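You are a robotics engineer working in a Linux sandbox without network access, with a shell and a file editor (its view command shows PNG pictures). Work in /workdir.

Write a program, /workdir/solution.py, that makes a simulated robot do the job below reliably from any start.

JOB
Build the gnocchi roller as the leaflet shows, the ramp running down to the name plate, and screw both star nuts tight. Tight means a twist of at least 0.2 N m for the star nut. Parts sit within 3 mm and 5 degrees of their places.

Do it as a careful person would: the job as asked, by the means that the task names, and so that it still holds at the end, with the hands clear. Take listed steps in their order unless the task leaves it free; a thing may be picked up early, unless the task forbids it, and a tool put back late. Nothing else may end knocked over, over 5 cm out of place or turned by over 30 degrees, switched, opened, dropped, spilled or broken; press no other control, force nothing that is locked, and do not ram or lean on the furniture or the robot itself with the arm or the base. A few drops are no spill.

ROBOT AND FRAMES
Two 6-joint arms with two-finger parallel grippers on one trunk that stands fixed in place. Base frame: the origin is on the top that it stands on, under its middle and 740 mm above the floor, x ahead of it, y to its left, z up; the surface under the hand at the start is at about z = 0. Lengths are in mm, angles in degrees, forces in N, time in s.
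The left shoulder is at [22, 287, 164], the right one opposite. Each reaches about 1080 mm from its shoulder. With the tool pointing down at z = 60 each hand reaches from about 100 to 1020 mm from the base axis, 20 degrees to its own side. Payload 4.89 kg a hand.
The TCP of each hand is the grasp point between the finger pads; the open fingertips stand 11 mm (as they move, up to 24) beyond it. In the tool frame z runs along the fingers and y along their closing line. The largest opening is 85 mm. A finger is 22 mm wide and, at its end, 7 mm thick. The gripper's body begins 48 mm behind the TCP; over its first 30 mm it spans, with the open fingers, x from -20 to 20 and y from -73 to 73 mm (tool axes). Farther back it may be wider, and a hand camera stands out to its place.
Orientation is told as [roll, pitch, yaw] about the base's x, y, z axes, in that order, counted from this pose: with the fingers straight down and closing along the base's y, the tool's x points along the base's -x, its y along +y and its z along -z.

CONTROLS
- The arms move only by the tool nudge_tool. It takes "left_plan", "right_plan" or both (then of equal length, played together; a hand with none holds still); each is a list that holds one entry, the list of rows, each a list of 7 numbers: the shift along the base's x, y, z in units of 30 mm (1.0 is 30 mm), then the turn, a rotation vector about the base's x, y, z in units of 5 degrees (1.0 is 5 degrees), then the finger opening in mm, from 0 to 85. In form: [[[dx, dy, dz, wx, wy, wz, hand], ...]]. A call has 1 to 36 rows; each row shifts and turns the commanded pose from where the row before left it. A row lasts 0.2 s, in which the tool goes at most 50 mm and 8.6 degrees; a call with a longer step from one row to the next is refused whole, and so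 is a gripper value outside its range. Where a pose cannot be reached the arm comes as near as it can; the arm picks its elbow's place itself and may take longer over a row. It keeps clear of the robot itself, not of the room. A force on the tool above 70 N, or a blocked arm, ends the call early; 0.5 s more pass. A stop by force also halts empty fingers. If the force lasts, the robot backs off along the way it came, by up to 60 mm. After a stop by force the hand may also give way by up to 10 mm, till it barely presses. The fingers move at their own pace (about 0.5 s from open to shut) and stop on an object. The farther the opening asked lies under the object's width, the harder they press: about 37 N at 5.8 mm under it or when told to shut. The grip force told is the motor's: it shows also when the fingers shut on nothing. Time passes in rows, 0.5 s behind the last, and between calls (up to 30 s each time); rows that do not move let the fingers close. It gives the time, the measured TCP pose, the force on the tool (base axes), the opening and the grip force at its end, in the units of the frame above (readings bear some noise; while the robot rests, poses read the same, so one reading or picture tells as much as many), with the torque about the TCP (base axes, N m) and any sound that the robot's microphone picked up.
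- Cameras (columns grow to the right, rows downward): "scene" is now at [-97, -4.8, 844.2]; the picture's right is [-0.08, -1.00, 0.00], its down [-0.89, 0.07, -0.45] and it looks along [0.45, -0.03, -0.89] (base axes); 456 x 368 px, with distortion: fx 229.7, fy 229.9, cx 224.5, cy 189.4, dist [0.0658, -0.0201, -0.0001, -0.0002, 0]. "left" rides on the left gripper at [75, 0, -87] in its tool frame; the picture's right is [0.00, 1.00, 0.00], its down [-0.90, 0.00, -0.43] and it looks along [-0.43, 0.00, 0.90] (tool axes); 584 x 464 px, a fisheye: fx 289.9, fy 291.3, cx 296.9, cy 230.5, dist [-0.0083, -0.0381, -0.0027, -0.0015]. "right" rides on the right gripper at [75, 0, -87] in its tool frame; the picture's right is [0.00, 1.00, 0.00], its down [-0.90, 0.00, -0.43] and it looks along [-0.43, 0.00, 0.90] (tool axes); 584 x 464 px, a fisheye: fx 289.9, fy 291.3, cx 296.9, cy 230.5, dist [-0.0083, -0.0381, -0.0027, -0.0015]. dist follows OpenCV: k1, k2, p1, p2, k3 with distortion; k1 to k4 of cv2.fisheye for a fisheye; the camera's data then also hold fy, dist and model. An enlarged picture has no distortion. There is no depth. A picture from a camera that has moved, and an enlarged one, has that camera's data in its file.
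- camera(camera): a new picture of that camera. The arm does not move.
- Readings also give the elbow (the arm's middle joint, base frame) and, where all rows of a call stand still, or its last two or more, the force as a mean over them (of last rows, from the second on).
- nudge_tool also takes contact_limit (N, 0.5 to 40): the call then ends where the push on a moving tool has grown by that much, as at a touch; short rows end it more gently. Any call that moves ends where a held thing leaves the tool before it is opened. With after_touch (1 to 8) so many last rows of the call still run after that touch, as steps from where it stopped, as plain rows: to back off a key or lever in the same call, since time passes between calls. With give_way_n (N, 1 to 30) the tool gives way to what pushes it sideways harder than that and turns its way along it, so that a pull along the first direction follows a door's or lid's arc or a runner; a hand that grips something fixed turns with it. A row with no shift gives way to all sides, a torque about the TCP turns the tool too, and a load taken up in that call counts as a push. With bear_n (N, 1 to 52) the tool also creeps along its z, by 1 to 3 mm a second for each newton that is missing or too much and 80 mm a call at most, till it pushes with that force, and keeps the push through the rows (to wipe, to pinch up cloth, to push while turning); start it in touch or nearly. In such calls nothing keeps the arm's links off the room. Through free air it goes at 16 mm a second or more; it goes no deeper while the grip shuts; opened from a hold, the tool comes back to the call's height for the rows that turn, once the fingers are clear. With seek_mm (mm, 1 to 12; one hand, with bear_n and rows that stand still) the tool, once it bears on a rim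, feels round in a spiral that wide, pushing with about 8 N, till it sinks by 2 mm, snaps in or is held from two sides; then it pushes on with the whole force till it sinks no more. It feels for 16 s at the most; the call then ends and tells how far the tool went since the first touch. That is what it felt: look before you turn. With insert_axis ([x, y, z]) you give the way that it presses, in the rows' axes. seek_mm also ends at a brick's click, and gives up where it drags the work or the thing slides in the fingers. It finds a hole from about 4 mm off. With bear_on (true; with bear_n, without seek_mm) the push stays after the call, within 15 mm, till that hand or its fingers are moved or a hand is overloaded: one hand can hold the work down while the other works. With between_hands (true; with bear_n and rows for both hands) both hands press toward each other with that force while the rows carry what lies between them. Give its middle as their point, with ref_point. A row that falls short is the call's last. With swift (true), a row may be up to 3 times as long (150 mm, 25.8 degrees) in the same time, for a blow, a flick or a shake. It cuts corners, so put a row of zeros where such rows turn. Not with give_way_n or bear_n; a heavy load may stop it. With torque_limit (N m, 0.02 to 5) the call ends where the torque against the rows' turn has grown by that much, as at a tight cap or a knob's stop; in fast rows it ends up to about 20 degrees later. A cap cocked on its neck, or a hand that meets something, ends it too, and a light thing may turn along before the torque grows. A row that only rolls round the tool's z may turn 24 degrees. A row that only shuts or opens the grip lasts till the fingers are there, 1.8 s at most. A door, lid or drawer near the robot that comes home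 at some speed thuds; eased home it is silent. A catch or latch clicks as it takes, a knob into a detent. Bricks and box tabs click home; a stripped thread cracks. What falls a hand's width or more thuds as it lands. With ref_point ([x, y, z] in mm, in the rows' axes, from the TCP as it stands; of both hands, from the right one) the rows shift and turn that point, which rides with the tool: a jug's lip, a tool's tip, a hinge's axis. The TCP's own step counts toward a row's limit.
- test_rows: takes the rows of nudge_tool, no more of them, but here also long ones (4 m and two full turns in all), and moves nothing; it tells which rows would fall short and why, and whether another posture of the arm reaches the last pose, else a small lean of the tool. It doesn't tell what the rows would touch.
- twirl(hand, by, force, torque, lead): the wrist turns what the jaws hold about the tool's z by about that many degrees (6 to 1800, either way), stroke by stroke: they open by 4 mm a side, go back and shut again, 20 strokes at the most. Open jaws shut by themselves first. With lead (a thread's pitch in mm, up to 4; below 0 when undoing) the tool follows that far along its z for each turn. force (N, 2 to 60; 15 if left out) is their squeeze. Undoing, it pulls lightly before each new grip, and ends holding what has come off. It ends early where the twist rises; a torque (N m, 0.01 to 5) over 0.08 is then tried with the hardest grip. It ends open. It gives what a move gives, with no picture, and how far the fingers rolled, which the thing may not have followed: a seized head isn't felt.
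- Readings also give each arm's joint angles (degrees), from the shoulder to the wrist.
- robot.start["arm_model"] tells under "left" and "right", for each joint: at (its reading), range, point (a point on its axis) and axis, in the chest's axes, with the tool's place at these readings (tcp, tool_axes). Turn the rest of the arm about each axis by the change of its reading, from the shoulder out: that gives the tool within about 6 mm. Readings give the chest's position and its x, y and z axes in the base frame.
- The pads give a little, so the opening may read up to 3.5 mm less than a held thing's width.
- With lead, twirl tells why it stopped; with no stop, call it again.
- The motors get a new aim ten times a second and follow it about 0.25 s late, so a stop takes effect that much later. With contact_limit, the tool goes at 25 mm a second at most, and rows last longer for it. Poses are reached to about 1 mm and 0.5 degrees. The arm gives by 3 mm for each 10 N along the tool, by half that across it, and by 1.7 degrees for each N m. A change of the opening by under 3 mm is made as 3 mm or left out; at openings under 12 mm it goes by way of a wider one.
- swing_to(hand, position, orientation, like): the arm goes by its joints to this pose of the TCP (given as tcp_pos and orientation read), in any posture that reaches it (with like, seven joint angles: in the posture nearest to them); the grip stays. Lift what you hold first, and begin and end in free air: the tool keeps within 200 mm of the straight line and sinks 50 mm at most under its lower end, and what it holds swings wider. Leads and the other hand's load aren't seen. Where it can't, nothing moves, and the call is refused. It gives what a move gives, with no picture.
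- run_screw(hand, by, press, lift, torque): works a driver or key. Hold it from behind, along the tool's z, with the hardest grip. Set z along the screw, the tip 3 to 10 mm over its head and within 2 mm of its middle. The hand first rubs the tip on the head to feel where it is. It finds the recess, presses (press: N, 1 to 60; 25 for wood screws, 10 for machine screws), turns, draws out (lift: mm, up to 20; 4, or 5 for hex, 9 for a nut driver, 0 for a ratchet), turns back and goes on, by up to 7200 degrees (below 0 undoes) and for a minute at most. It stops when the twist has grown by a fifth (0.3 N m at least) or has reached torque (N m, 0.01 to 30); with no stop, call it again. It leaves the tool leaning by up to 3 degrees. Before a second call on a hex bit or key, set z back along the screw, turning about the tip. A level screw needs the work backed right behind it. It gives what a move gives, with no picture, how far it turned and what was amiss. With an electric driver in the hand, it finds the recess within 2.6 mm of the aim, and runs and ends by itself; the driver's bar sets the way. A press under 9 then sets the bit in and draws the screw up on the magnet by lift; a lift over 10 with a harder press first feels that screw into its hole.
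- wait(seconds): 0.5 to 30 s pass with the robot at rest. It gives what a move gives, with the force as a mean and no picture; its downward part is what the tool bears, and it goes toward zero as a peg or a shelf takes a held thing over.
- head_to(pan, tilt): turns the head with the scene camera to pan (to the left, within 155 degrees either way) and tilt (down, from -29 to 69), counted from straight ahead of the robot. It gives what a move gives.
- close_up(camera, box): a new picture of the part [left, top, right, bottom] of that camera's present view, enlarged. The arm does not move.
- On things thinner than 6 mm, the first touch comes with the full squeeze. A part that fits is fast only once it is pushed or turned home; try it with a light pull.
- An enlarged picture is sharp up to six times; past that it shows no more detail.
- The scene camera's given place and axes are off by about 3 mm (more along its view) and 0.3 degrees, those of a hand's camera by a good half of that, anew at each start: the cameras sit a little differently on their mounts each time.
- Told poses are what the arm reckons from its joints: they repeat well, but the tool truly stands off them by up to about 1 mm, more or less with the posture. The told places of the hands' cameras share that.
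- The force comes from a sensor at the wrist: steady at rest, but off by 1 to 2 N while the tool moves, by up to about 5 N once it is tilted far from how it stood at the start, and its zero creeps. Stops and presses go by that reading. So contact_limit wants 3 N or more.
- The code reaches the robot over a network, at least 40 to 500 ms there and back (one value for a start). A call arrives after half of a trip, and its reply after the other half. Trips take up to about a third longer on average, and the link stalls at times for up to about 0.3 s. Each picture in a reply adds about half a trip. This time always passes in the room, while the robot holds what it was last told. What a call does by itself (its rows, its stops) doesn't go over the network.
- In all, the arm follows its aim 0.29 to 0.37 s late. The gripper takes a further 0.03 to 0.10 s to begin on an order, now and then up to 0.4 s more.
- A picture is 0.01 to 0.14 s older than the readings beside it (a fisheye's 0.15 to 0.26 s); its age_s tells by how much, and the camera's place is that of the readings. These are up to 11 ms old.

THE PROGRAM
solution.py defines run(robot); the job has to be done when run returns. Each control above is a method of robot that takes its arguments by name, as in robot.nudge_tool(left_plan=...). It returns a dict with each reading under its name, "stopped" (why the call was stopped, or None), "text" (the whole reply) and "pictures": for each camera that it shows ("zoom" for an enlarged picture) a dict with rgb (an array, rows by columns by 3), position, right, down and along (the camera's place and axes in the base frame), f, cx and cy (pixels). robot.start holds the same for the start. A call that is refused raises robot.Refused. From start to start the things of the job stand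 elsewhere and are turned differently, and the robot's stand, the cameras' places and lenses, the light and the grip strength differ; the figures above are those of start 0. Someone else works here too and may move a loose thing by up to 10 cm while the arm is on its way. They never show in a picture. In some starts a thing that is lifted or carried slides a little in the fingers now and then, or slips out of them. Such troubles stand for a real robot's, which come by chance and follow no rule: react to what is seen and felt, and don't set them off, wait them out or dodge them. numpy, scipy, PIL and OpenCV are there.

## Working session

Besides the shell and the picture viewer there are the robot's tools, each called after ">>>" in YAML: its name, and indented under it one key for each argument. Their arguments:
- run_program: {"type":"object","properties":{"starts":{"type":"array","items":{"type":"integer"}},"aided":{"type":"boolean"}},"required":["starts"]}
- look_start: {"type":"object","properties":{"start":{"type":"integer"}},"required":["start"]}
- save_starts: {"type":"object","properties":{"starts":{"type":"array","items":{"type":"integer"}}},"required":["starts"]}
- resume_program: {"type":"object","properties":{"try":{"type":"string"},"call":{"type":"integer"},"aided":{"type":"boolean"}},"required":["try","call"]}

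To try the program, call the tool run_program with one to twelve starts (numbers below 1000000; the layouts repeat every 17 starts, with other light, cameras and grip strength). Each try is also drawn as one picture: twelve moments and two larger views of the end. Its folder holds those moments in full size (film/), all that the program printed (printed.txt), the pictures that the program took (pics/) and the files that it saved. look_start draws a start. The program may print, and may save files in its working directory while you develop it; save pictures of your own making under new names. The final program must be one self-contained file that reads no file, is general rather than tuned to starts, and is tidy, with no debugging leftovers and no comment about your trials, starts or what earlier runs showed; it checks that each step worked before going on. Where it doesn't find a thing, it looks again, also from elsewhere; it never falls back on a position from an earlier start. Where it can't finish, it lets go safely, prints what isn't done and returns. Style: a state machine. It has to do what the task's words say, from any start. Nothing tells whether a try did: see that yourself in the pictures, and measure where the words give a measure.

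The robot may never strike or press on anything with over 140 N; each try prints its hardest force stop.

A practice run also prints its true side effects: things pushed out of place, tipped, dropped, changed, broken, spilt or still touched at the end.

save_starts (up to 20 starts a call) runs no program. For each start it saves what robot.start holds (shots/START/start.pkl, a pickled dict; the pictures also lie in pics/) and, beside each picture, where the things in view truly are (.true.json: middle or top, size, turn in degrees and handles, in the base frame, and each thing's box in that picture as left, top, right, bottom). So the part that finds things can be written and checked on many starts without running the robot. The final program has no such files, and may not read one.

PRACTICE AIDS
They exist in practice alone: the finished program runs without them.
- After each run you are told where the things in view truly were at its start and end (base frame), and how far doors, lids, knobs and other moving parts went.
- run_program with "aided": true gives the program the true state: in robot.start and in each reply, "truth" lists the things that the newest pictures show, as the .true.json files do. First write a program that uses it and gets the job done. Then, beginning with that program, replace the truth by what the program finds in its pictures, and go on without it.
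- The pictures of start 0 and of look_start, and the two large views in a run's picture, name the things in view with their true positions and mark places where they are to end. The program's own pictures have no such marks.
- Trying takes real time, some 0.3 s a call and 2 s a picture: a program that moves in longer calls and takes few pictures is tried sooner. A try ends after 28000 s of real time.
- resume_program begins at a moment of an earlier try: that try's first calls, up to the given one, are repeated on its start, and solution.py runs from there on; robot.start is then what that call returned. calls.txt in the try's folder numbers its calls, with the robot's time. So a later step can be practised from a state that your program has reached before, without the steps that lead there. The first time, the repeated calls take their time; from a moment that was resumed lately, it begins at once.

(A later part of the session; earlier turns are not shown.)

```bash
cd /workdir && cat src/i_job.py
```

```text
# ---------------------------------------------------------------- the job

SQUEEZE = 10.0
PITCH, TIGHT = 1.25, 0.3
PATIENCE = 15


class State(enum.Enum):
    """Each state is run by the method of Job that it names."""
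    START = "start"
    CALIBRATE = "calibrate"
    SURVEY = "survey"
    FIND = "find"
    CHOOSE = "choose"
    INSPECT = "inspect"
    MAKE_ROOM = "make_room"
    APPROACH = "approach"
    GRASP = "grasp"
    CARRY = "carry"
    INSERT = "insert"
    SET_DOWN = "set_down"
    SCREW = "screw"
    RELEASE = "release"
    VERIFY = "verify"
    RECOVER = "recover"
    FINISH = "finish"
    GIVE_UP = "give_up"
    DONE = None


class Job:
    def __init__(self, robot):
        self.robot, self.body, self.world = robot, Body(robot), World()
        self.steps = list(STEPS)
        self.calibrated = False
        self.hand = None       # the hand that is at work; the other one is parked
        self.part = None       # the part that it deals with
        self.plan, self.purpose = None, Purpose.MOUNT
        self.seat = None       # the plan's place, as seen from the base
        self.hold = None       # the part's pose in the tool frame, while it is held
        self.gripped = None    # that pose as the grasp, or the last slide, left it
        self.tight = False
        self.setbacks = self.misses = 0

    def run(self):
        state = State.START
        while state is not State.DONE:
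            state = state if self.setbacks < PATIENCE else State.GIVE_UP
            try:
                state = getattr(self, state.value)()
            except (Setback, self.robot.Refused) as reason:
                print(f"Setback in {state.name}: {reason}")
                state, self.setbacks = State.RECOVER, self.setbacks + 1

    @property
    def step(self):
        return self.steps[0]

    # ---- getting about

    def room(self):
        return Room(self.world, self.hand, None if self.hold is None else self.part)

    def go(self, pose):
        stops = self.room().route(self.hand.pose, pose, self.hold)
        if stops is None:
            raise Setback("there is no clear way")
        self.hand.travel(stops)

    def go_to_see(self, point, distance, turned=0.0):
        """Takes the hand's camera over a point, the hand turned by at least so much. Tells whether it could."""
        room = self.room()
        for pose in room.viewpoints(point, distance):
            stops = between(pose, self.hand.pose)[1] >= turned and room.way_to(pose)
            if stops:
                self.hand.travel(stops)
                return True
        return False

    def park(self):
        if self.hand:
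            self.hand.travel(self.room().way_back(PARKS[self.hand.name]))
            self.hand.trail, self.hand = [], None

    def let_go(self, opening):
        """Opens the fingers and draws them back. Returns why they stopped early, or None."""
        hand, self.hold = self.hand, None
        hand.grip(opening)
        back = backed(hand.pose, BACK_OFF)
        return hand.feel(back, 12, step=5) if self.room().arm_gaps(back[None])[0][0] > 0 else None

    def use(self, hand):
        if hand is not self.hand:
            self.park()
            self.hand = hand

    def hands_for(self, point):
        """Both hands, the one that sees a point more easily first."""
        def strain(hand):
            room = Room(self.world, hand)
            return room.strain(np.array(room.viewpoints(point, 250) + [np.eye(4)])).min()
        return sorted(self.body.hands, key=lambda hand: strain(hand) + np.linalg.norm(hand.arm.root - point) / 300)

    def send_to_see(self, point, distance):
        for hand in self.hands_for(point):
            self.use(hand)
            if self.go_to_see(point, distance):
                return True
        return False

    # ---- looking

    def look_round(self, thing, seen):
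        """This sighting or, if it leaves doubt, a better one from a wider picture."""
        if seen.match < SURE:
            found = self.world.find(thing, self.hand.look(thing.corners, 200, tiles=2), ranks=3)
            return found if found.merit > seen.merit + 0.05 else seen
        return seen

    def expect(self, thing, view, least=FOUND):
        seen = self.look_round(thing, self.world.locate(thing, view))
        if seen.merit < least:
            raise Setback(f"the {thing.kind.name} is not where it was")
        thing.put(seen.pose)

    def examine(self, margin):
        """Measures the part and what stands round it with the hand's camera."""
        world, part = self.world, self.part
        view = self.hand.look(part.corners, margin)
        for thing in world.standing(part, world.leaflet, world.mast):
            if thing.hulls.distance(part.corners, 80.0).min() < 60:
                seen = world.track(thing, view)
                if thing in world.parts and seen.seen > 0.6:
                    seen = world.locate(thing, view)
                if seen.edges > 0.55 and seen.seen > (0.1 if thing in world.boards else 0.4):
                    thing.put(seen.pose)
        self.expect(part, view)

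    def holding(self):
        return self.hold is not None and self.hand.gap > self.plan.grasp.width - 0.6 * SQUEEZE

    def measure_hold(self, view):
        """Finds where the part sits in the fingers; it may have slid along them or turned between them."""
        tool, shape, alone = self.hand.pose, self.part.shape, Hulls()
        if not self.holding():
            raise Setback("the part has left the fingers")
        seen, again = (fit(shape, tool @ hold, view, alone, [2, 1, 2, 1, 2, 1], tool)
                       for hold in (self.gripped, self.hold))
        seen = again if again.merit > seen.merit + 0.03 else seen
        if seen.merit < 0.75:
            pivot = apply(self.gripped, self.plan.grasp.point)
            shifts = lattice(17.5, 17.5, 2.5)[:, [0, 2, 1]] @ tool[:3, :3].T
            candidates = []
            for angle in range(-48, 49, 4):
                pose = tool @ shift(*pivot) @ rot_y(angle) @ shift(*-pivot) @ self.gripped
                merits = rate_shifts(shape, pose, shifts, view, alone, 2.5)
                candidates.append((merits.max(), shift(*shifts[merits.argmax()]) @ pose))
            slid = max((fit(shape, pose, view, alone, [4, 1, 4, 1, 4, 1], tool, FINE)
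                        for _, pose in sorted(candidates, key=lambda candidate: -candidate[0])[:6]), key=merit)
            if slid.merit > max(FOUND, seen.merit + 0.03 + 0.005 * min(sum(between(slid.pose, seen.pose)), 20)):
                seen, self.gripped = slid, inv(tool) @ slid.pose
        if seen.merit > 0.35:
            self.hold = inv(tool) @ seen.pose
        self.part.pose = tool @ self.hold

    def sight_seat(self):
        """Measures the held part and the base in one picture. Returns the tool pose that seats the part."""
        world, base = self.world, self.world.base
        view = self.hand.look(np.r_[base.corners, apply(self.hand.pose @ self.hold, self.part.shape.corners)])
        self.measure_hold(view)
        seen = self.look_round(base, world.track(base, view))
        if seen.match < FOUND:
            raise Setback("the base is not where it was")
        base.put(seen.pose)
        place = base.pose @ self.seat
        if self.step.kind is PUSHER:
            expected = base.pose @ next(step.place for step in STEPS if step.kind is HOPPER)
            hopper = fit(HOPPER.shape, expected, view, self.part.hulls, [1, 1, 0.3, 0.2, 0.2, 1.5], reaches=FINE)
            place = hopper.pose @ inv(expected) @ place
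        return place @ inv(self.hold)

    def sight_seated(self):
        """Measures the base, and the part as it sits at its place. Tells whether the picture showed it."""
        world, part = self.world, self.part
        view = self.hand.look(np.r_[world.base.corners, part.corners])
        seen = world.track(world.base, view)
        if seen.match > 0.6:
            world.base.put(seen.pose)
        place = world.base.pose @ self.step.place
        if part.kind is NUT:
            poses = [lifted(place, height) @ rot_z(spin) for height in np.arange(0, 12, 1.5) for spin in leans(30, 12)]
            seen = world.pick_out(part, view, poses, [0.7, 0.7, 2, 1, 1, 15])
        else:
            spin_slack = 1.5 if part.kind.axis is None else 8
            poses = [part.pose] + [place @ rot_x(spin) for spin in self.step.spins]
            seen = world.pick_out(part, view, poses, [1.5, 1.5, 2, spin_slack, spin_slack, 1.5])
        if seen.merit > 0.58:
            part.put(seen.pose)
        return seen.merit > 0.58

    def offset(self, part):
        return part.kind.offset(part.pose, self.world.base.pose @ self.step.place)

    def on_rod(self, part):
        sideways, upward, angle = self.offset(part)
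        return part.kind is NUT and sideways < 3 and upward < 10 and angle < 8

    def seated(self, part):
        if part.kind is NUT:
            return self.tight and self.on_rod(part)
        sideways, upward, angle = self.offset(part)
        return sideways < 3 and abs(upward) < 2.2 and angle < 3.5

    # ---- planning

    def candidates(self):
        """The loose parts that would do for the step; a nut that is on its rod already has no rival."""
        parts = [part for part in self.world.loose() if part.kind is self.step.kind]
        return [part for part in parts if self.on_rod(part)] or parts

    def lost(self):
        return self.world.leaflet.pose is None or self.world.base.pose is None or (
            self.calibrated and not self.candidates())

    def places(self, part, purpose):
        """Where a part may go for a purpose. A resting place costs the more, the harder it is to go on from there."""
        if purpose is Purpose.MOUNT:
            step = next(step for step in self.steps if step.kind is part.kind)
            return [Place(part.pose, 0.0)] if self.on_rod(part) else final_places(self.world, step)
        places = resting_places(self.world, part, part.kind.ways_down(purpose))
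        after = Purpose(purpose - 1)
        goals = places and self.places(part, after)
        if not goals:
            return places
        costs = [Room(self.world, hand, part, share=1.0).prospects(part.kind.grasps_for(after), places, goals)
                 for hand in self.body.hands]
        costs = np.min([*costs, [place.cost + DETOURS[purpose] for place in places]], axis=0)
        return [Place(place.pose, cost) for place, cost in zip(places, costs)]

    def tasks(self):
        """The parts that may be picked up next, and what for. What lies in the way is put aside first."""
        in_the_way = self.world.in_the_way(self.step) if self.setbacks < PATIENCE // 3 else []
        return (in_the_way, ASIDE) if in_the_way else (self.candidates(), list(Purpose))

    def best_plan(self, hands, parts, purposes):
        """The cheapest plan and its purpose. The more a part has been handled, the less a detour is worth."""
        best = None, None
        for purpose, part in itertools.product(purposes, parts):
            detour = DETOURS[purpose] * (1 + part.handled)
            if not best[0] or best[0].cost > detour + EASIEST * purpose:
                places = [place._replace(cost=place.cost + detour) for place in self.places(part, purpose)]
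                for room in (Room(self.world, hand, part, share=1.0) for hand in hands):
                    plan = places and room.plan(part.kind.grasps_for(purpose), places)
                    if plan and (not best[0] or plan.cost < best[0].cost):
                        best = plan, purpose
        return best

    def plan_onward(self, purposes):
        """Plans anew for the part as it is held now. Tells whether there is a plan."""
        self.part.pose = self.hand.pose @ self.hold
        grasp = self.plan.grasp._replace(pose=inv(self.hold))
        for purpose in purposes:
            places = self.places(self.part, purpose)
            plan = places and self.room().plan([grasp], places, holding=True)
            if plan:
                self.adopt(plan, purpose)
                return True
        return False

    def adopt(self, plan, purpose):
        self.use(plan.hand)
        self.plan, self.part, self.purpose = plan, plan.part, purpose
        self.seat = inv(self.world.base.pose) @ plan.place

    # ---- the states

    def start(self):
        """Lifts both hands out of the head's view and finds the base and the leaflet."""
        for hand in self.body.hands:
            hand.travel([PARKS[hand.name]])
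            hand.trail.clear()
        self.body.face_table()
        view = self.body.survey()
        self.body.camera.balance(view)
        self.world.leaflet.pose = self.world.base.pose = None
        self.world.find_landmarks(view)
        return State.FIND if self.lost() else State.CALIBRATE

    def calibrate(self):
        """Sights the base from two sides with each hand, then with the head, to learn how the cameras sit."""
        base, others = self.world.base, self.world.hulls(self.world.base)
        for hand in self.body.hands:
            self.use(hand)
            sightings = []
            for turned in (0, 115):
                if self.go_to_see(base.middle, 260, turned):
                    view = hand.look(base.corners, 25)
                    hand.camera.balance(view)
                    self.expect(base, view, SURE)
                    sightings.append((view, base.pose))
            correction, base.pose = calibrate(sightings, base.shape, levelled(base.pose), others,
                                              (1.2, 1.2, 2, 0.12, 0.12, 0.12), (5, 5, 0.3, 0.1, 0.1, 3))
            if between(correction, np.eye(4))[0] > 8:
                raise Setback("the views of the base do not agree")
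            hand.camera.correction = correction
        self.park()
        view = self.body.survey()
        seen = self.world.locate(base, view)
        if seen.merit < FOUND or between(seen.pose, base.pose)[0] > 20:
            raise Setback("the head does not see the base where the hands did")
        self.body.camera.correction, _ = calibrate([(view, seen.pose)], base.shape, base.pose, others,
                                                   (3, 3, 4, 0.3, 0.3, 0.3), (0.4, 0.4, 0.3, 0.1, 0.1, 0.1))
        view.correct(self.body.camera.correction)
        self.calibrated, self.world.leaflet.pose, self.setbacks = True, None, 0
        self.world.take_stock(view)
        return State.FIND if self.lost() else State.CHOOSE

    def survey(self):
        """Checks from above that all things stand where they did."""
        self.park()
        self.plan = None
        self.world.review(self.body.survey())
        return State.FIND if self.lost() else State.CHOOSE

    def find(self):
        """Looks over the table with the hands' cameras for what the head did not find."""
        for spot in TABLE_MIDDLE + sorted(lattice(200, 450, 200)[::2], key=np.linalg.norm):
            if self.send_to_see(spot, 430):
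                view = self.hand.look(spot[None], 400, tiles=2)
                if self.calibrated:
                    self.world.take_stock(view, ranks=3)
                else:
                    self.world.find_landmarks(view)
                if not self.lost():
                    return State.CHOOSE if self.calibrated else State.CALIBRATE
        self.setbacks += PATIENCE // 3
        raise Setback("something that is needed is nowhere to be seen")

    def choose(self):
        """Picks a part, a hand and a grasp. A part that lies badly is first put down in a better way."""
        plan, purpose = self.best_plan([self.hand] if self.hand else self.body.hands, *self.tasks())
        if plan and (not self.hand or plan.cost < (self.plan.cost + 3 if self.plan else 5)):
            self.adopt(plan, purpose)
            return State.APPROACH
        if self.hand:
            self.park()
            return State.CHOOSE
        return State.INSPECT

    def inspect(self):
        """Takes a closer look at a part that there seems to be no way to handle."""
        parts, self.setbacks = self.tasks()[0], self.setbacks + 2
        self.part, self.plan = parts[self.setbacks // 2 % len(parts)], None
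        if self.setbacks >= PATIENCE or not self.send_to_see(self.part.middle, 270):
            raise Setback(f"there is no way to handle the {self.part.kind.name}")
        self.examine(60)
        self.park()
        return State.CHOOSE if self.best_plan(self.body.hands, *self.tasks())[0] else State.MAKE_ROOM

    def make_room(self):
        """Puts aside what lies against the part."""
        plan, purpose = self.best_plan(self.body.hands, self.world.beside(self.part), ASIDE)
        if not plan:
            return State.INSPECT
        self.adopt(plan, purpose)
        return State.APPROACH

    def approach(self):
        """Looks at the part from above the things, and again from close by."""
        hand, part, grasp = self.hand, self.part, self.plan.grasp
        hand.opening, planned = self.plan.opening, part.pose
        for high in (True, False):
            hover = backed(part.pose @ grasp.pose, HOVER)
            self.go(self.room().above(hover) if high else hover)
            self.examine(70 if high else 35)
            distance, angle = between(planned, part.pose)
            if distance > 15 or angle > 15:
                self.setbacks += 1
                return State.CHOOSE
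        if self.seated(part):
            return State.VERIFY
        room, pick = Room(self.world, hand, part), part.pose @ grasp.pose
        fingers = room.fingers(pick, grasp)
        if not np.isfinite(fingers.cost) or not hand.reaches([pick]):
            self.setbacks += 1
            return State.CHOOSE
        hand.opening = fingers.opening
        return State.GRASP

    def grasp(self):
        hand, grasp = self.hand, self.plan.grasp
        pick = self.part.pose @ grasp.pose
        hand.move(backed(pick, HOVER - 10))
        hand.settle(backed(pick, 40), 0.5)
        stopped = hand.feel(pick, 8, step=4)
        if stopped or between(hand.pose, pick)[0] > 3:
            raise Setback(f"the fingers did not get round the part: {stopped}")
        hand.grip(grasp.width - SQUEEZE)
        if abs(hand.gap - grasp.width) > 4:
            raise Setback(f"the fingers shut to {hand.gap:.0f} mm instead of {grasp.width:.0f}")
        hold = inv(hand.pose) @ self.part.pose
        self.hold = self.gripped = shift(y=-apply(hold, grasp.point)[1]) @ hold
        self.part.handled, self.misses = self.part.handled + 1, 0
        return State.SCREW if self.on_rod(self.part) else State.CARRY

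    def carry(self):
        """Lifts the part and takes it over its place."""
        hand = self.hand
        if hand.pose[2, 3] < self.room().above(hand.pose, self.hold)[2, 3] - 15:
            stopped = hand.feel(lifted(hand.pose, 22), 20, step=5)
            if stopped:
                raise Setback(stopped)
        self.go(self.room().above(self.plan.place @ inv(self.hold), self.hold))
        return State.INSERT if self.purpose is Purpose.MOUNT else State.SET_DOWN

    def line_up(self, sight, height):
        """Brings the part to this height over its place, by what sight() measures. Returns the tool's goal."""
        hand = self.hand
        for _ in range(6):
            goal = sight()
            hover = lifted(goal, height)
            distance, angle = between(hand.pose, hover)
            if distance < 2.5 and angle < 1.5:
                return goal
            over = lifted(hover, max(0, hand.pose[2, 3] - hover[2, 3]))
            distance, angle = between(hand.pose, over)
            if distance > 15 or angle > 10:
                self.go(self.room().above(goal, self.hold))
                continue
            room = self.room()
            if not np.isfinite(room.fingers(goal, self.plan.grasp).cost + room.strain(goal[None])[0]):
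                raise Setback("the hand would not fit at the place with the part held so")
            hand.settle(over, 0.7)
            stopped = hand.feel(hover, 10, step=5)
            if stopped:
                raise Setback(stopped)
        raise Setback("the part does not come to rest over its place")

    def insert(self):
        """Lowers the part into its place, by feel."""
        hand, kind = self.hand, self.part.kind
        goal = self.line_up(self.sight_seat, kind.entry + 10)
        hand.settle(lifted(goal, kind.entry + 3), 0.3)
        hand.feel(lifted(goal, -3), 8)
        short = hand.pose[2, 3] - goal[2, 3]
        if not self.holding():
            raise Setback("the part has left the fingers")
        if kind is NUT and 2 < short < 9:
            return State.SCREW
        if kind is not NUT and (short < 2.5 or short < kind.entry / 3 and self.misses):
            return State.RELEASE
        raise Setback(f"the part stopped {short:.1f} mm above its place")

    def set_down(self):
        """Stands the part on a board, to take it anew."""
        def sight():
            self.measure_hold(self.hand.look(apply(self.hand.pose @ self.hold, self.part.shape.corners), 20))
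            return self.plan.place @ inv(self.hold)

        goal = self.line_up(sight, 12)
        self.hand.feel(lifted(goal, -6), 4, step=1.5)
        if not self.holding():
            raise Setback("the part has left the fingers")
        if self.hand.pose[2, 3] > goal[2, 3] + 7 and not self.misses:
            raise Setback("something is in the way under the part")
        return State.RELEASE

    def screw(self):
        """Twirls the nut down its rod till the twist says that it is tight."""
        hand, nut = self.hand, self.part
        nut.pose, self.hold, self.tight = hand.pose @ self.hold, None, False
        for _ in range(8):
            reply = self.body.call("twirl", hand=hand.name, by=1080, force=15, torque=TIGHT, lead=PITCH)
            hand.opening = hand.gap
            if not self.sight_seated() or not self.on_rod(nut):
                raise Setback("the nut is not on its rod")
            if "torque asked" in (reply["stopped"] or "") and self.offset(nut)[1] < 2.2:
                self.tight = True
                return State.RELEASE
            place = lifted(self.world.base.pose @ self.step.place, max(0, self.offset(nut)[1]))
            upright = aligning(hand.pose[:3, 2], -UP) @ shift(*-hand.pose[:3, 3]) @ hand.pose
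            hand.settle(shift(*apply(place, self.plan.grasp.pose[2, 3] * UP)) @ upright, 0.7)
        raise Setback("the nut does not get tight")

    def release(self):
        hand = self.hand
        if self.hold is not None:
            self.part.pose = hand.pose @ self.hold
        fingers = Room(self.world, hand, self.part).fingers(hand.pose, self.plan.grasp)
        stopped = self.let_go(fingers.opening or self.plan.release)
        if stopped:
            raise Setback(stopped)
        return State.VERIFY

    def verify(self):
        """Checks that the part stands as it was put."""
        part, self.plan = self.part, None
        if self.purpose is not Purpose.MOUNT:
            self.examine(40)
            self.setbacks += 1
            return State.CHOOSE
        for attempt in range(3):
            if attempt and not self.go_to_see(part.middle, 230, turned=55):
                break
            if self.sight_seated() and self.seated(part):
                print(f"The {self.step.name} is in place.")
                self.world.mount(part)
                self.steps.pop(0)
                self.setbacks, self.tight = 0, False
                for hand in self.body.hands:
                    hand.shunned.clear()
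                return State.SURVEY if self.steps else State.FINISH
        self.examine(60)
        print(f"The {self.step.name} does not sit right.")
        self.setbacks += 1
        return State.CHOOSE

    def recover(self):
        """Goes on with the part if it is still held, and else draws the hand back for a new survey."""
        hand = self.hand
        if hand:
            hand.shunned.append(hand.pose)
        if self.holding():
            self.misses += 1
            hand.feel(self.room().above(hand.pose, self.hold), 25, step=5)
            if self.plan_onward(list(Purpose)[self.purpose is not Purpose.MOUNT or self.misses > 2:]):
                return State.CARRY
            raise Setback("there is no place for the part that is held")
        dropped = self.hold is not None
        if dropped:
            self.part.pose, self.hold = hand.pose @ self.hold, None
        if hand and hand.pose[2, 3] < self.room().above(hand.pose, headroom=10)[2, 3]:
            self.let_go(max(self.plan.opening if self.plan else 0, hand.gap + 5))
        if dropped and self.purpose is Purpose.MOUNT and self.offset(self.part)[0] < 10:
            self.part.pose = self.world.base.pose @ self.seat
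            return State.VERIFY
        return State.SURVEY if self.calibrated else State.START

    def finish(self):
        self.park()
        print("The gnocchi roller is built.")
        return State.DONE

    def give_up(self):
        """Puts down what is held, parks the hands and tells what is left."""
        print("Not done: " + ", ".join(step.name for step in self.steps))
        try:
            if self.holding():
                if self.plan_onward(ASIDE):
                    self.go(self.room().above(self.plan.place @ inv(self.hold), self.hold))
                self.hand.feel(lifted(self.hand.pose, -self.hand.pose[2, 3]), 5, step=4)
            if self.hand:
                self.let_go(self.hand.gap + 14)
            self.park()
        except (Setback, self.robot.Refused) as reason:
            print(f"The hand could not be parked: {reason}")
        return State.DONE


def run(robot):
    Job(robot).run()
```

```bash
cd /workdir && cat src/h_plan.py src/f_kinds.py
```

```text
# ---------------------------------------------------------------- planning

STEEPEST = 64.0
HOVER, BACK_OFF = 70.0, 50.0
HEADROOM, ELBOW_ROOM = 27.0, 5.0

Place = collections.namedtuple("Place", "pose cost")
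Plan = collections.namedtuple("Plan", "cost hand part grasp place opening release")
Fingers = collections.namedtuple("Fingers", "cost opening")


class Purpose(enum.IntEnum):
    """What a part is picked up for. The value tells how often it has to be taken anew after that, at most."""
    MOUNT = 0    # to set it in its place
    STAND = 1    # to stand it on a board so that it can be set in from there
    LAY = 2      # to lay it where it can be stood up
    MOVE = 3     # to move it where it can be laid down


ASIDE = list(Purpose)[1:]
DETOURS = (0, 12, 15, 24)    # what each purpose costs before any move is counted
EASIEST = 3.5                # about the least that a move of a detour costs


def thinned(points, cell):
    return points[np.unique(points // cell, axis=0, return_index=True)[1]]


def finite(costs):
    """The indices of the finite costs; if there are none, of the first one."""
    return np.flatnonzero(np.isfinite(costs)) if np.isfinite(costs).any() else [0]


def ball_gaps(points, centres, radii):
    return (np.linalg.norm(points[..., None, :] - centres, axis=-1) - radii).min(-1)


def turns_between(a, b):
    return np.degrees(np.arccos(np.clip(((a[..., :3, :3] * b[..., :3, :3]).sum((-1, -2)) - 1) / 2, -1, 1)))


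class Room:
    """All that a hand, its arm and the part that it handles have to keep clear of. Plans are made with the full
    margins and carried out with a share of them, so that they outlast a closer look."""

    def __init__(self, world, hand, part=None, share=0.4):
        self.hand, self.part, self.share = hand, part, share
        self.hulls, self.top = world.hulls(part), world.top(part)
        self.skyline = Relief(self.hulls, 28)
        self.points = np.concatenate([apply(thing.pose, thing.shape.points) for thing in world.standing(part)])
        other = next(other for other in hand.body.hands if other is not hand)
        _, _, centres, radii = other.arm.balls(other.pose[None])
        gripper = apply(other.pose, [[0, 0, -20], [0, 0, -70], [0, 0, -120], [50, 0, -100]])
        columns = [each.arm.root * [1, 1, share] for each in (hand, other) for share in (0.2, 0.6, 1)]
        centres, radii = np.r_[columns, centres[0], gripper], np.r_[[60] * 6, radii, [60] * 4]
        self.robot_balls = centres, radii
        other_arm = (centres[3:, None] + radii[3:, None, None] * BALL).reshape(-1, 3)
        rim = [] if world.leaflet.pose is None else [apply(world.leaflet.pose, LEAFLET.shape.edge_points)]
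        self.tree = cKDTree(self.points)
        self.coarse_tree = cKDTree(np.concatenate([thinned(self.points, 12), other_arm, *rim]))
        self.finger_cache = {}

    def arm_gaps(self, poses):
        """For each tool pose: how near the arm comes to anything (far below 0 if out of reach), and its roll."""
        leeway, roll, centres, radii = self.hand.arm.balls(poses)
        distances = self.coarse_tree.query(centres, distance_upper_bound=95)[0]
        return np.where(leeway > self.share, (np.minimum(distances, centres[..., 2]) - radii).min(1), -np.inf), roll

    def strain(self, poses):
        """How awkward it is for the arm to come to each tool pose and to leave it; infinite where it will not do."""
        lean = np.degrees(np.arccos(np.clip(-poses[..., 2, 2], -1, 1)))
        costs, upright = np.full(lean.shape, np.inf), lean < STEEPEST
        if upright.any():
            gaps, roll = self.arm_gaps(poses[upright])
            gaps = np.minimum(gaps, self.arm_gaps(backed(poses[upright], BACK_OFF))[0])
            costs[upright] = np.where(gaps > self.share * ELBOW_ROOM, (lean[upright] / 32) ** 2 + (roll / 150) ** 2
                                      + (np.maximum(0, 32 - gaps) / 10) ** 2, np.inf)
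        for pose in self.hand.shunned:
            near = np.linalg.norm(poses[..., :2, 3] - pose[:2, 3], axis=-1) < 130
            costs += 3 * near * np.exp(-(turns_between(poses, pose) / 25) ** 2)
        return costs

    def handling(self, places, options):
        """For each place and each grasp: how awkward it is to put the part there, or to take it from there."""
        poses = np.array([place.pose for place in places])[:, None] @ np.array([grasp.pose for grasp in options])
        clear = np.transpose([(poses[:, i, 2, :3] @ gripper_shape(round(grasp.width)).corners.T).min(1)
                              for i, grasp in enumerate(options)]) + poses[..., 2, 3] > BOARD_TOP
        costs = np.full(clear.shape, np.inf)
        costs[clear] = np.concatenate([self.strain(few) for few in np.array_split(poses[clear], len(places) // 8 + 1)])
        return costs + [[place.cost] for place in places]

    def prospects(self, options, places, goals):
        """For each place: the least cost of taking the part on from there to one of these goals."""
        costs = self.handling(goals, options).min(0) + [grasp.cost for grasp in options]
        usable = finite(costs)
        return (self.handling(places, [options[i] for i in usable]) + costs[usable]).min(1)

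    def gap(self, shape, poses, reach=10.0):
        """How near a shape comes to the table and the things at any of these poses."""
        points = np.concatenate([apply(pose, shape.points) for pose in poses])
        gap = min(points[:, 2].min(), self.hulls.distance(points, reach).min())
        if gap > 0:
            near = self.tree.query_ball_point(apply(poses[0], shape.middle), shape.radius + reach)
            if near:
                gap = min(gap, shape.hulls.distance(apply(inv(poses[0]), self.points[near]), reach).min())
        return gap

    def fingers(self, pose, grasp):
        """The best opening to come to a grasp with or to leave it with, and a cost for how tight that is."""
        width = grasp.width
        key = (width, *(pose[:3] * [10, 10, 10, 1]).round(1).ravel())
        if key not in self.finger_cache:
            shut = self.gap(gripper_shape(round(width)), [lifted(pose, height) for height in (0, 15, 40, 80)])
            room, opening = shut, None
            for spare in (2.5, 4, 6, 9) * bool(shut > self.share):
                wider = min(round(width + 2 * spare), grasp.widest)
                gap = self.gap(gripper_shape(wider), [backed(pose, back) for back in (0, 12, 35, HOVER)])
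                gap = min(gap, 0.35 * (wider - width))
                if opening is not None and gap <= room:
                    break
                room, opening = gap, wider
            room = min(room, shut)
            self.finger_cache[key] = Fingers(0.6 * max(0, 5 - room) if room > self.share else np.inf, opening)
        return self.finger_cache[key]

    def outline(self, hold):
        """Points of the gripper and of its load, in the tool frame."""
        points = gripper_shape(60).points[::4]
        return points if hold is None else np.r_[points, apply(hold, self.part.shape.points[::4])]

    def above(self, pose, hold=None, headroom=HEADROOM):
        """The tool pose, raised over all things. With a load, which may slip, only over those that are near."""
        points = apply(pose, self.outline(hold))
        ground = self.top if hold is None else self.skyline.under(points)
        return lifted(pose, max(0.0, np.max(ground + headroom - points[:, 2])))

    def flight(self, start, end, hold, headroom):
        """Stops from above one tool pose to above another. A load goes no higher than it has to."""
        ends = [self.above(pose, hold, headroom) for pose in (start, end)]
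        if hold is None:
            return ends
        poses = np.array([start, *self.hand.sweep([start, lifted(end, start[2, 3] - end[2, 3])], 25, 10)])
        poses[:, 2, 3] = 0
        heights = maximum_filter1d([self.above(pose, hold, headroom)[2, 3] for pose in poses], 3)
        heights[[0, -1]] = np.maximum(heights[[0, -1]], [pose[2, 3] for pose in ends])
        poses[:, 2, 3] = np.minimum(np.maximum.accumulate(heights), np.maximum.accumulate(heights[::-1])[::-1])
        return list(poses)

    def swept(self, stops, hold):
        """The tool poses on a way from stop to stop, and the points of the gripper and its load at each."""
        poses, outline = self.hand.sweep(stops, 25, 10), self.outline(hold)
        return poses, np.array([apply(pose, outline) for pose in poses])

    def arm_clear(self, stops, hold, margin):
        """Whether on this way the arm keeps its distance from everything, and the hand from the robot."""
        poses, points = self.swept(stops, hold)
        gaps, roll = self.arm_gaps(poses)
        if gaps.min() < margin or np.abs(np.diff(roll, prepend=roll[0])).max() > 90:
            return False
        _, _, centres, radii = self.hand.arm.balls(poses)
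        few, upper_arm = points[:, ::12], slice(0, len(radii) // 2)
        return min(ball_gaps(few, *self.robot_balls).min(),
                   ball_gaps(few, centres[:, None, upper_arm], radii[upper_arm]).min()) > 8

    def route(self, start, end, hold=None):
        """Stops on a way from one tool pose to another: up, across and down. None if there is no way."""
        first, last = self.arm_gaps(np.array([start, end]))[0]
        for margin, headroom in itertools.product((25.0, 10 * self.share), (HEADROOM, 60, 110, 170, 250)):
            stops = self.flight(start, end, hold, headroom)
            arm_margin = min(margin, max(first, -8) - 2, max(last, self.share * ELBOW_ROOM) - 2)
            if (self.arm_clear([start, *stops, end], hold, arm_margin)
                    and self.hulls.distance(self.swept(stops, hold)[1].reshape(-1, 3), margin).min() >= margin
                    and self.gap(gripper_shape(40), backed(straight(end, stops[-1], 25, 10), 10)) > 0
                    and self.gap(gripper_shape(40), backed(straight(stops[0], start, 25, 10)[:-1], 10)) > -4):
                return [*stops, end]
        return None

    def way_back(self, end):
        """A way to a pose, if need be by going back along the hand's trail till a way opens."""
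        trail = [self.hand.pose, *self.hand.trail[::-1]]
        for i in range(0, len(trail), 4):
            stops = self.route(trail[i], end)
            if stops:
                return trail[1:i + 1] + stops
        return trail[1:] + [end]

    def viewpoints(self, point, distance):
        """Tool poses from which the hand's camera sees a point past the fingers, the easiest first."""
        aim = inv(shift(*CAMERA_PLACE + distance * np.array([-0.2, 0, 1])))
        poses = np.array([shift(*point) @ rot_z(yaw) @ DOWNWARD @ aim for yaw in range(0, 360, 30)])
        costs = self.strain(poses) + turns_between(poses, self.hand.pose) / 180
        return [poses[i] for i in np.argsort(costs) if np.isfinite(costs[i])]

    def way_to(self, pose):
        """A way for the empty hand that the robot agrees with, or None."""
        stops = self.route(self.hand.pose, pose)
        return stops if stops and self.hand.reaches(stops) else None

    def plan(self, options, places, holding=False):
        """The cheapest way to take the part with one of these grasps to one of these places, or None."""
        holds = np.array([grasp.pose for grasp in options])
        picks = self.part.pose @ holds
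        costs = np.array([grasp.cost for grasp in options]) + (
            0 if holding else self.strain(picks) + turns_between(picks, self.hand.pose) / 300)
        usable = finite(costs)
        goals = np.array([place.pose for place in places])[:, None] @ holds[usable]
        totals = (costs[usable] + self.handling(places, [options[i] for i in usable])
                  + turns_between(goals, picks[usable]) / 300)
        queue = [(totals[j, i], 0, j, i) for j, i in np.argwhere(np.isfinite(totals))]
        heapq.heapify(queue)
        ways_in, misses = {}, 0
        while queue and misses < 12:
            cost, stage, j, i = heapq.heappop(queue)
            grasp, pick, goal = options[usable[i]], picks[usable[i]], goals[j, i]
            if stage < 2:
                cost += 0 if holding and stage == 0 else self.fingers((pick, goal)[stage], grasp).cost
                if np.isfinite(cost) and ways_in.get(i, True) is not None:
                    heapq.heappush(queue, (cost, stage + 1, j, i))
                continue
            if i not in ways_in:
                stops = [] if holding else self.route(self.hand.pose, backed(pick, HOVER))
                ways_in[i] = stops if holding or stops and self.hand.reaches(stops + [pick]) else None
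            if ways_in[i] is not None:
                stops = self.route(pick, goal, inv(grasp.pose))
                if stops and self.hand.reaches(ways_in[i] + [pick] + stops):
                    return Plan(cost, self.hand, self.part, grasp, places[j].pose,
                                self.fingers(pick, grasp).opening, self.fingers(goal, grasp).opening)
                misses += 1
        return None


def final_places(world, step):
    """The poses in which a step's part is right."""
    return [Place(world.base.pose @ step.place @ rot_x(spin) @ like, abs(spin) / 40)
            for spin in step.spins for like in step.kind.likenesses]


def resting_places(world, part, rests):
    """Free places on the boards where a part can be put down in one of these ways."""
    hulls, kind = world.hulls(part, *world.boards), part.kind
    spots = []
    for board in world.boards:
        if board.pose is not None:
            seats = np.array([seat[:2, 3] for _, seat in board.kind.seats])
            edge = min(kind.shape.radius, 45)
            spots += [apply(board.pose, spot + BOARD_TOP * UP) for spot in lattice(110 - edge, 135 - edge, 20)
                      if np.linalg.norm(seats - spot[:2], axis=1).min() > 60]
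    spots = np.array(spots).reshape(-1, 3)
    room = np.min([hulls.distance(spots + height * UP, 150.0) for height in (5, 25, 60)], axis=0) if len(spots) else 0
    costs = (np.linalg.norm(spots - TABLE_MIDDLE, axis=1) / 200 + np.linalg.norm(spots - part.middle, axis=1) / 500
             + np.maximum(0, 300 - spots[:, 0]) / 50 + np.maximum(0, kind.shape.radius + 50 - room) / 15)
    chosen = []
    for i in np.argsort(costs):
        if len(chosen) < 4 and all(np.linalg.norm(spots[i] - spots[j]) > 70 for j in chosen):
            chosen.append(i)
    rests = {tuple((rest @ like)[2, :3].round(2)): rest @ like for rest in rests for like in kind.likenesses}
    rests = sorted(rests.values(), key=lambda rest: -rest[2, :3] @ part.pose[2, :3])[:4]
    places = []
    for i, rest, yaw in itertools.product(chosen, rests, range(0, 360, 30)):
        pose = rot_z(yaw) @ rest
        pose = shift(*spots[i] - apply(pose, kind.shape.middle) * [1, 1, 0]) @ pose
        pose = lifted(pose, BOARD_TOP - apply(pose, kind.shape.points)[:, 2].min())
        if hulls.distance(apply(pose, kind.shape.points[::5])).min() > 8:
            places.append(Place(pose, costs[i]))
    return places


# ---------------------------------------------------------------- how things lie, are held and are set in

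Grasp = collections.namedtuple("Grasp", "pose point width cost final widest")


def grasps(point, closing, approach, width, depth, leans, cost=0.0, final=True, widest=WIDEST):
    """Tool poses that pinch a point along `closing`, with the fingertips `depth` beyond it. The tool comes
    along `approach`, leant about the closing line. Only final grasps are used to set the part in.
    The fingers have room to open to `widest`."""
    found = []
    for lean, side in itertools.product(leans, (1, -1)):
        pose = np.eye(4)
        pose[:3, 1] = side * unit(closing)
        pose[:3, 2] = apply(turn(unit(closing) * lean), unit(approach))
        pose[:3, 0] = np.cross(pose[:3, 1], pose[:3, 2])
        pose[:3, 3] = point + pose[:3, 2] * (depth - fingertip(width))
        found.append(Grasp(pose, np.array(point, float), width, cost, final, widest))
    return found


def leans(most, step=15):
    return range(-most, most + 1, step)


def both_ways(*angles):
    return [sign * angle for angle in angles for sign in (1, -1)]


def round_grasps(point, width, depth, angles, step=6, **options):
    """Grasps from all sides of an upright round piece."""
    return [grasp for angle in range(0, 180, step) for grasp in grasps(
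        point, rot_z(angle)[:3, 0], -UP, width, depth, angles, **options)]


def barrel_grasps(x, step, angles, depths):
    """Grasps from all sides of a roller; deep ones at right angles to its axle are the best.
    Where its sides are not free, it can be taken by the barrel's ends."""
    found = []
    for spin, lean, depth in itertools.product(range(0, 360, step), angles, depths):
        _, closing, approach = rot_x(spin)[:3, :3].T
        found += grasps((x, 0, 0), closing, approach, 35.4, depth, [lean], abs(lean) / 15 + (8 - depth) / 2)
    for approach in (rot_x(spin)[:3, 2] for spin in range(0, 360, 10)):
        found += grasps(-12 * approach, X, approach, 78, 5, [0], cost=2, final=False)
    return found


@dataclass(eq=False)
class Kind:
    """A sort of thing."""
    name: str
    shape: Shape
    colour: str
    rests: tuple = ([np.eye(4)],)       # the ways it can lie, in ranks from the commonest on
    stands: tuple = (np.eye(4),)        # the ways to put it down from which it can be set in
    lays: tuple = ()                    # ways to put it down that lead toward those
    likenesses: tuple = (np.eye(4),)    # the turns that leave it looking the same
    grasps: tuple = ()
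    entry: float = 0.0                  # how far it is lowered into its place
    sink: float = 0.0                   # how far its pegs go into holes when it is upright
    axis: np.ndarray = None             # the axis that it may turn about in its place
    seats: tuple = ()                   # a board's holders for parts

    def __post_init__(self):
        self.key = self.shape.skin_points[self.shape.skin_colours == self.colour].mean(0)
        self.spread = 6 + 0.3 * self.shape.radius

    def rests_to(self, rank):
        return list(itertools.chain(*self.rests[:rank]))

    def ways_down(self, regrips):
        """The ways to put it down after which it has to be taken anew so often."""
        return (self.stands, self.lays, self.rests[-1] * bool(self.lays))[regrips - 1]

    def grasps_for(self, regrips):
        return [grasp for grasp in self.grasps if grasp.final or regrips]

    def tumbles(self):
        """Tilts of all sorts, as a part may have after a fall."""
        spacing = np.clip(1000 / self.shape.radius, 14, 20)
        ups = []
        for tilt in np.arange(spacing, 180, spacing):
            for bearing in np.linspace(0, 360, int(360 * np.sin(np.radians(tilt)) / spacing) + 1, endpoint=False):
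                up = (rot_z(bearing) @ rot_x(tilt))[:3, 2]
                if not ups or max(np.max(ups @ like[:3, :3] @ up) for like in self.likenesses) < np.cos(
                        np.radians(0.7 * spacing)):
                    ups.append(up)
        return [aligning(up, UP) for up in ups]

    def apart(self, a, b):
        """How far two poses are apart, as the largest shift of a corner."""
        corners = self.shape.corners
        return min(np.linalg.norm(apply(a @ like, corners) - apply(b, corners), axis=1).max()
                   for like in self.likenesses)

    def nearest(self, pose, other):
        """Of the poses that look like this one, the nearest to another."""
        return pose @ max(self.likenesses, key=lambda like: np.sum((pose @ like)[:3, :3] * other[:3, :3]))

    def offset(self, pose, place):
        """How a pose is off a place: sideways, upward, and by what angle."""
        error = inv(place) @ self.nearest(pose, place)
        angle = np.linalg.norm(rotvec(error))
        if self.axis is not None:
            angle = angle_between(error[:3, :3] @ self.axis, self.axis)
        return np.hypot(*error[:2, 3]), error[2, 3], angle


HALF_TURNS = [np.eye(4), rot_z(180)]
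BASE = Kind("base", base_shape(), "teal")
LEAFLET = Kind("leaflet", leaflet_shape(), "paper")
MAST = Kind("mast", mast_shape(), "black")
RAMP = Kind("ramp", ramp_shape(), "wood", entry=12, sink=12,
            rests=[[np.eye(4), rot_y(27), rot_y(-27)], [rot_y(90), rot_y(-90)], [rot_x(163.4), rot_x(-90)]],
            stands=[rot_y(angle) for angle in both_ways(27, 45)], lays=[rot_x(-90)],
            grasps=grasps((0, 6, 15), X, -UP, 54, 6, range(-30, 46, 15))
            + grasps((0, 12, 19), X, -UP, 54, 4, leans(45), cost=1)
            + grasps((0, 6, 15), X, UP, 54, 6, leans(45), final=False)
            + grasps((0, 28, 17), X, -Y, 54, 4, leans(30), final=False)
            + grasps((0, -16, 10), X, Y, 54, 3, leans(30), final=False)
            + grasps((17, 47, 18), UP, -X, 36, 3, leans(30), final=False)
            + grasps((-17, 47, 18), UP, X, 36, 3, leans(30), final=False))
FRAME = Kind("side frame", frame_shape(), "cream", likenesses=HALF_TURNS, entry=101,
             rests=[[np.eye(4)], [rot_y(90)], [rot_x(94.7), rot_x(180)]], lays=[rot_y(90), rot_x(94.7)],
             grasps=grasps((0, 0, 65), X, -UP, 16, 12, leans(45))
             + grasps((0, 0, 72), Y, -UP, 78.2, -2, both_ways(35, 45, 55), cost=3)
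             + grasps((0, 0, 72), Y, -UP, 78.2, 3, both_ways(75, 90, 105), cost=1, final=False)
             + grasps((0, 0, 72), Y, -UP, 78.2, -2, both_ways(65, 75, 90, 105, 115), cost=3, final=False)
             + grasps((5, 0, 75), Y, -X, 25.8, 2.5, [0], cost=2, final=False, widest=30)
             + grasps((-5, 0, 75), Y, X, 25.8, 2.5, [0], cost=2, final=False, widest=30)
             + grasps((0, 0, 40), X, UP, 16, 8, leans(135), final=False))
PLAIN_ROLLER = Kind("plain roller", roller_shape(crank=False), "wood", entry=38, axis=X,
                    grasps=barrel_grasps(0, 10, leans(36, 18), [8]),
                    likenesses=[half @ rot_x(angle) for half in HALF_TURNS for angle in range(0, 360, 10)])
CRANK_DOWN = [rot_x(-78), rot_x(78)]
CRANK_ROLLER = Kind("crank roller", roller_shape(crank=True), "wood", entry=38, axis=X,
                    grasps=barrel_grasps(12, 5, leans(18, 9), [8, 5]), rests=[CRANK_DOWN], stands=CRANK_DOWN)
HOPPER = Kind("hopper", hopper_shape(), "teal", likenesses=HALF_TURNS, entry=16,
              rests=[[np.eye(4)], [rot_x(108)], [rot_x(180)]], lays=[rot_x(108)],
              grasps=grasps((0, 0, 20), Y, -UP, 36.8, 9, leans(45))
              + grasps((0, 0, 24), X, -UP, 50.8, 4, leans(60), cost=2, final=False)
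              + grasps((43, 0, 2.5), X, UP, 41.9, 4, leans(30), cost=2, final=False))
NUT = Kind("star nut", nut_shape(), "black", entry=11, axis=UP,
           likenesses=[rot_z(angle) for angle in range(0, 360, 60)],
           rests=[[np.eye(4)], [rot_x(tilt) @ rot_z(spin) for tilt in (79, 90, 104, 118) for spin in (0, 30)],
                  [rot_x(180)]],
           lays=[rot_x(79) @ rot_z(angle) for angle in (0, 30)],
           grasps=round_grasps((0, 0, 35), 26.2, 3.5, [0], step=15)
           + round_grasps((0, 0, 35), 26.2, 3, both_ways(20, 35, 45, 53, 60), final=False)
           + round_grasps((0, 0, 13), 15, 2.5, both_ways(90, 105, 120, 135) + [180], final=False)
           + grasps((0, 0, 21), UP, X, 42, 2, range(0, 360, 15), cost=2, final=False))
PUSHER = Kind("dough pusher", pusher_shape(), "brown", likenesses=HALF_TURNS, entry=29,
              rests=[[np.eye(4)], [rot_x(77), rot_y(77), rot_x(109), rot_y(123)], [rot_x(180)]],
              lays=[rot_x(77), rot_y(77)],
              grasps=grasps((0, 0, 31.4), Y, -UP, 39.6, 4.5, leans(30))
              + round_grasps((0, 0, 52), 24, 7, leans(45), step=90, cost=3)
              + round_grasps((0, 0, 52), 24, 7, leans(60), cost=4, final=False)
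              + grasps((0, 0, 30), UP, X, 60.5, 4, range(0, 360, 15), cost=2, final=False)
              + grasps((0, 0, 14), X, UP, 42, 3, leans(90), cost=1, final=False)
              + grasps((0, 0, 14), Y, UP, 28, 3, leans(90), cost=1, final=False))
PEGS = (-75, 70), (-5, 70)
FRAME_BOARD = Kind("side frame board", board_shape(PEGS), "board", likenesses=HALF_TURNS,
                   seats=[(RAMP, shift(70, 60, BOARD_TOP) @ rot_z(180))]
                   + [(FRAME, shift(*peg, BOARD_TOP)) for peg in PEGS])
ROLLER_BOARD = Kind("roller board", board_shape(), "board", likenesses=HALF_TURNS,
                    seats=[(CRANK_ROLLER, shift(5, -20, 34) @ rot_z(90) @ rot_x(-78)),
                           (PLAIN_ROLLER, shift(-70, 40, 34) @ rot_z(90))])

Step = collections.namedtuple("Step", "name kind place spins", defaults=[(0,)])

# The leaflet's steps, with each part's place on the base. The crank is on the right, seen from the name plate,
# and may stand at any of its spins.
STEPS = [
    Step("ramp", RAMP, shift(0, -20, BASE_TOP)),
    Step("first side frame", FRAME, shift(-ROD_X, ROD_Y, BASE_TOP)),
    Step("second side frame", FRAME, shift(ROD_X, ROD_Y, BASE_TOP)),
    Step("plain roller", PLAIN_ROLLER, shift(0, ROD_Y + SLOT_Y, 85)),
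    Step("crank roller", CRANK_ROLLER, shift(0, ROD_Y - SLOT_Y, 85), range(-170, 181, 10)),
    Step("hopper", HOPPER, shift(0, ROD_Y, 105)),
    Step("first star nut", NUT, shift(-ROD_X, ROD_Y, 110)),
    Step("second star nut", NUT, shift(ROD_X, ROD_Y, 110)),
    Step("dough pusher", PUSHER, shift(0, ROD_Y, 110)),
]
```

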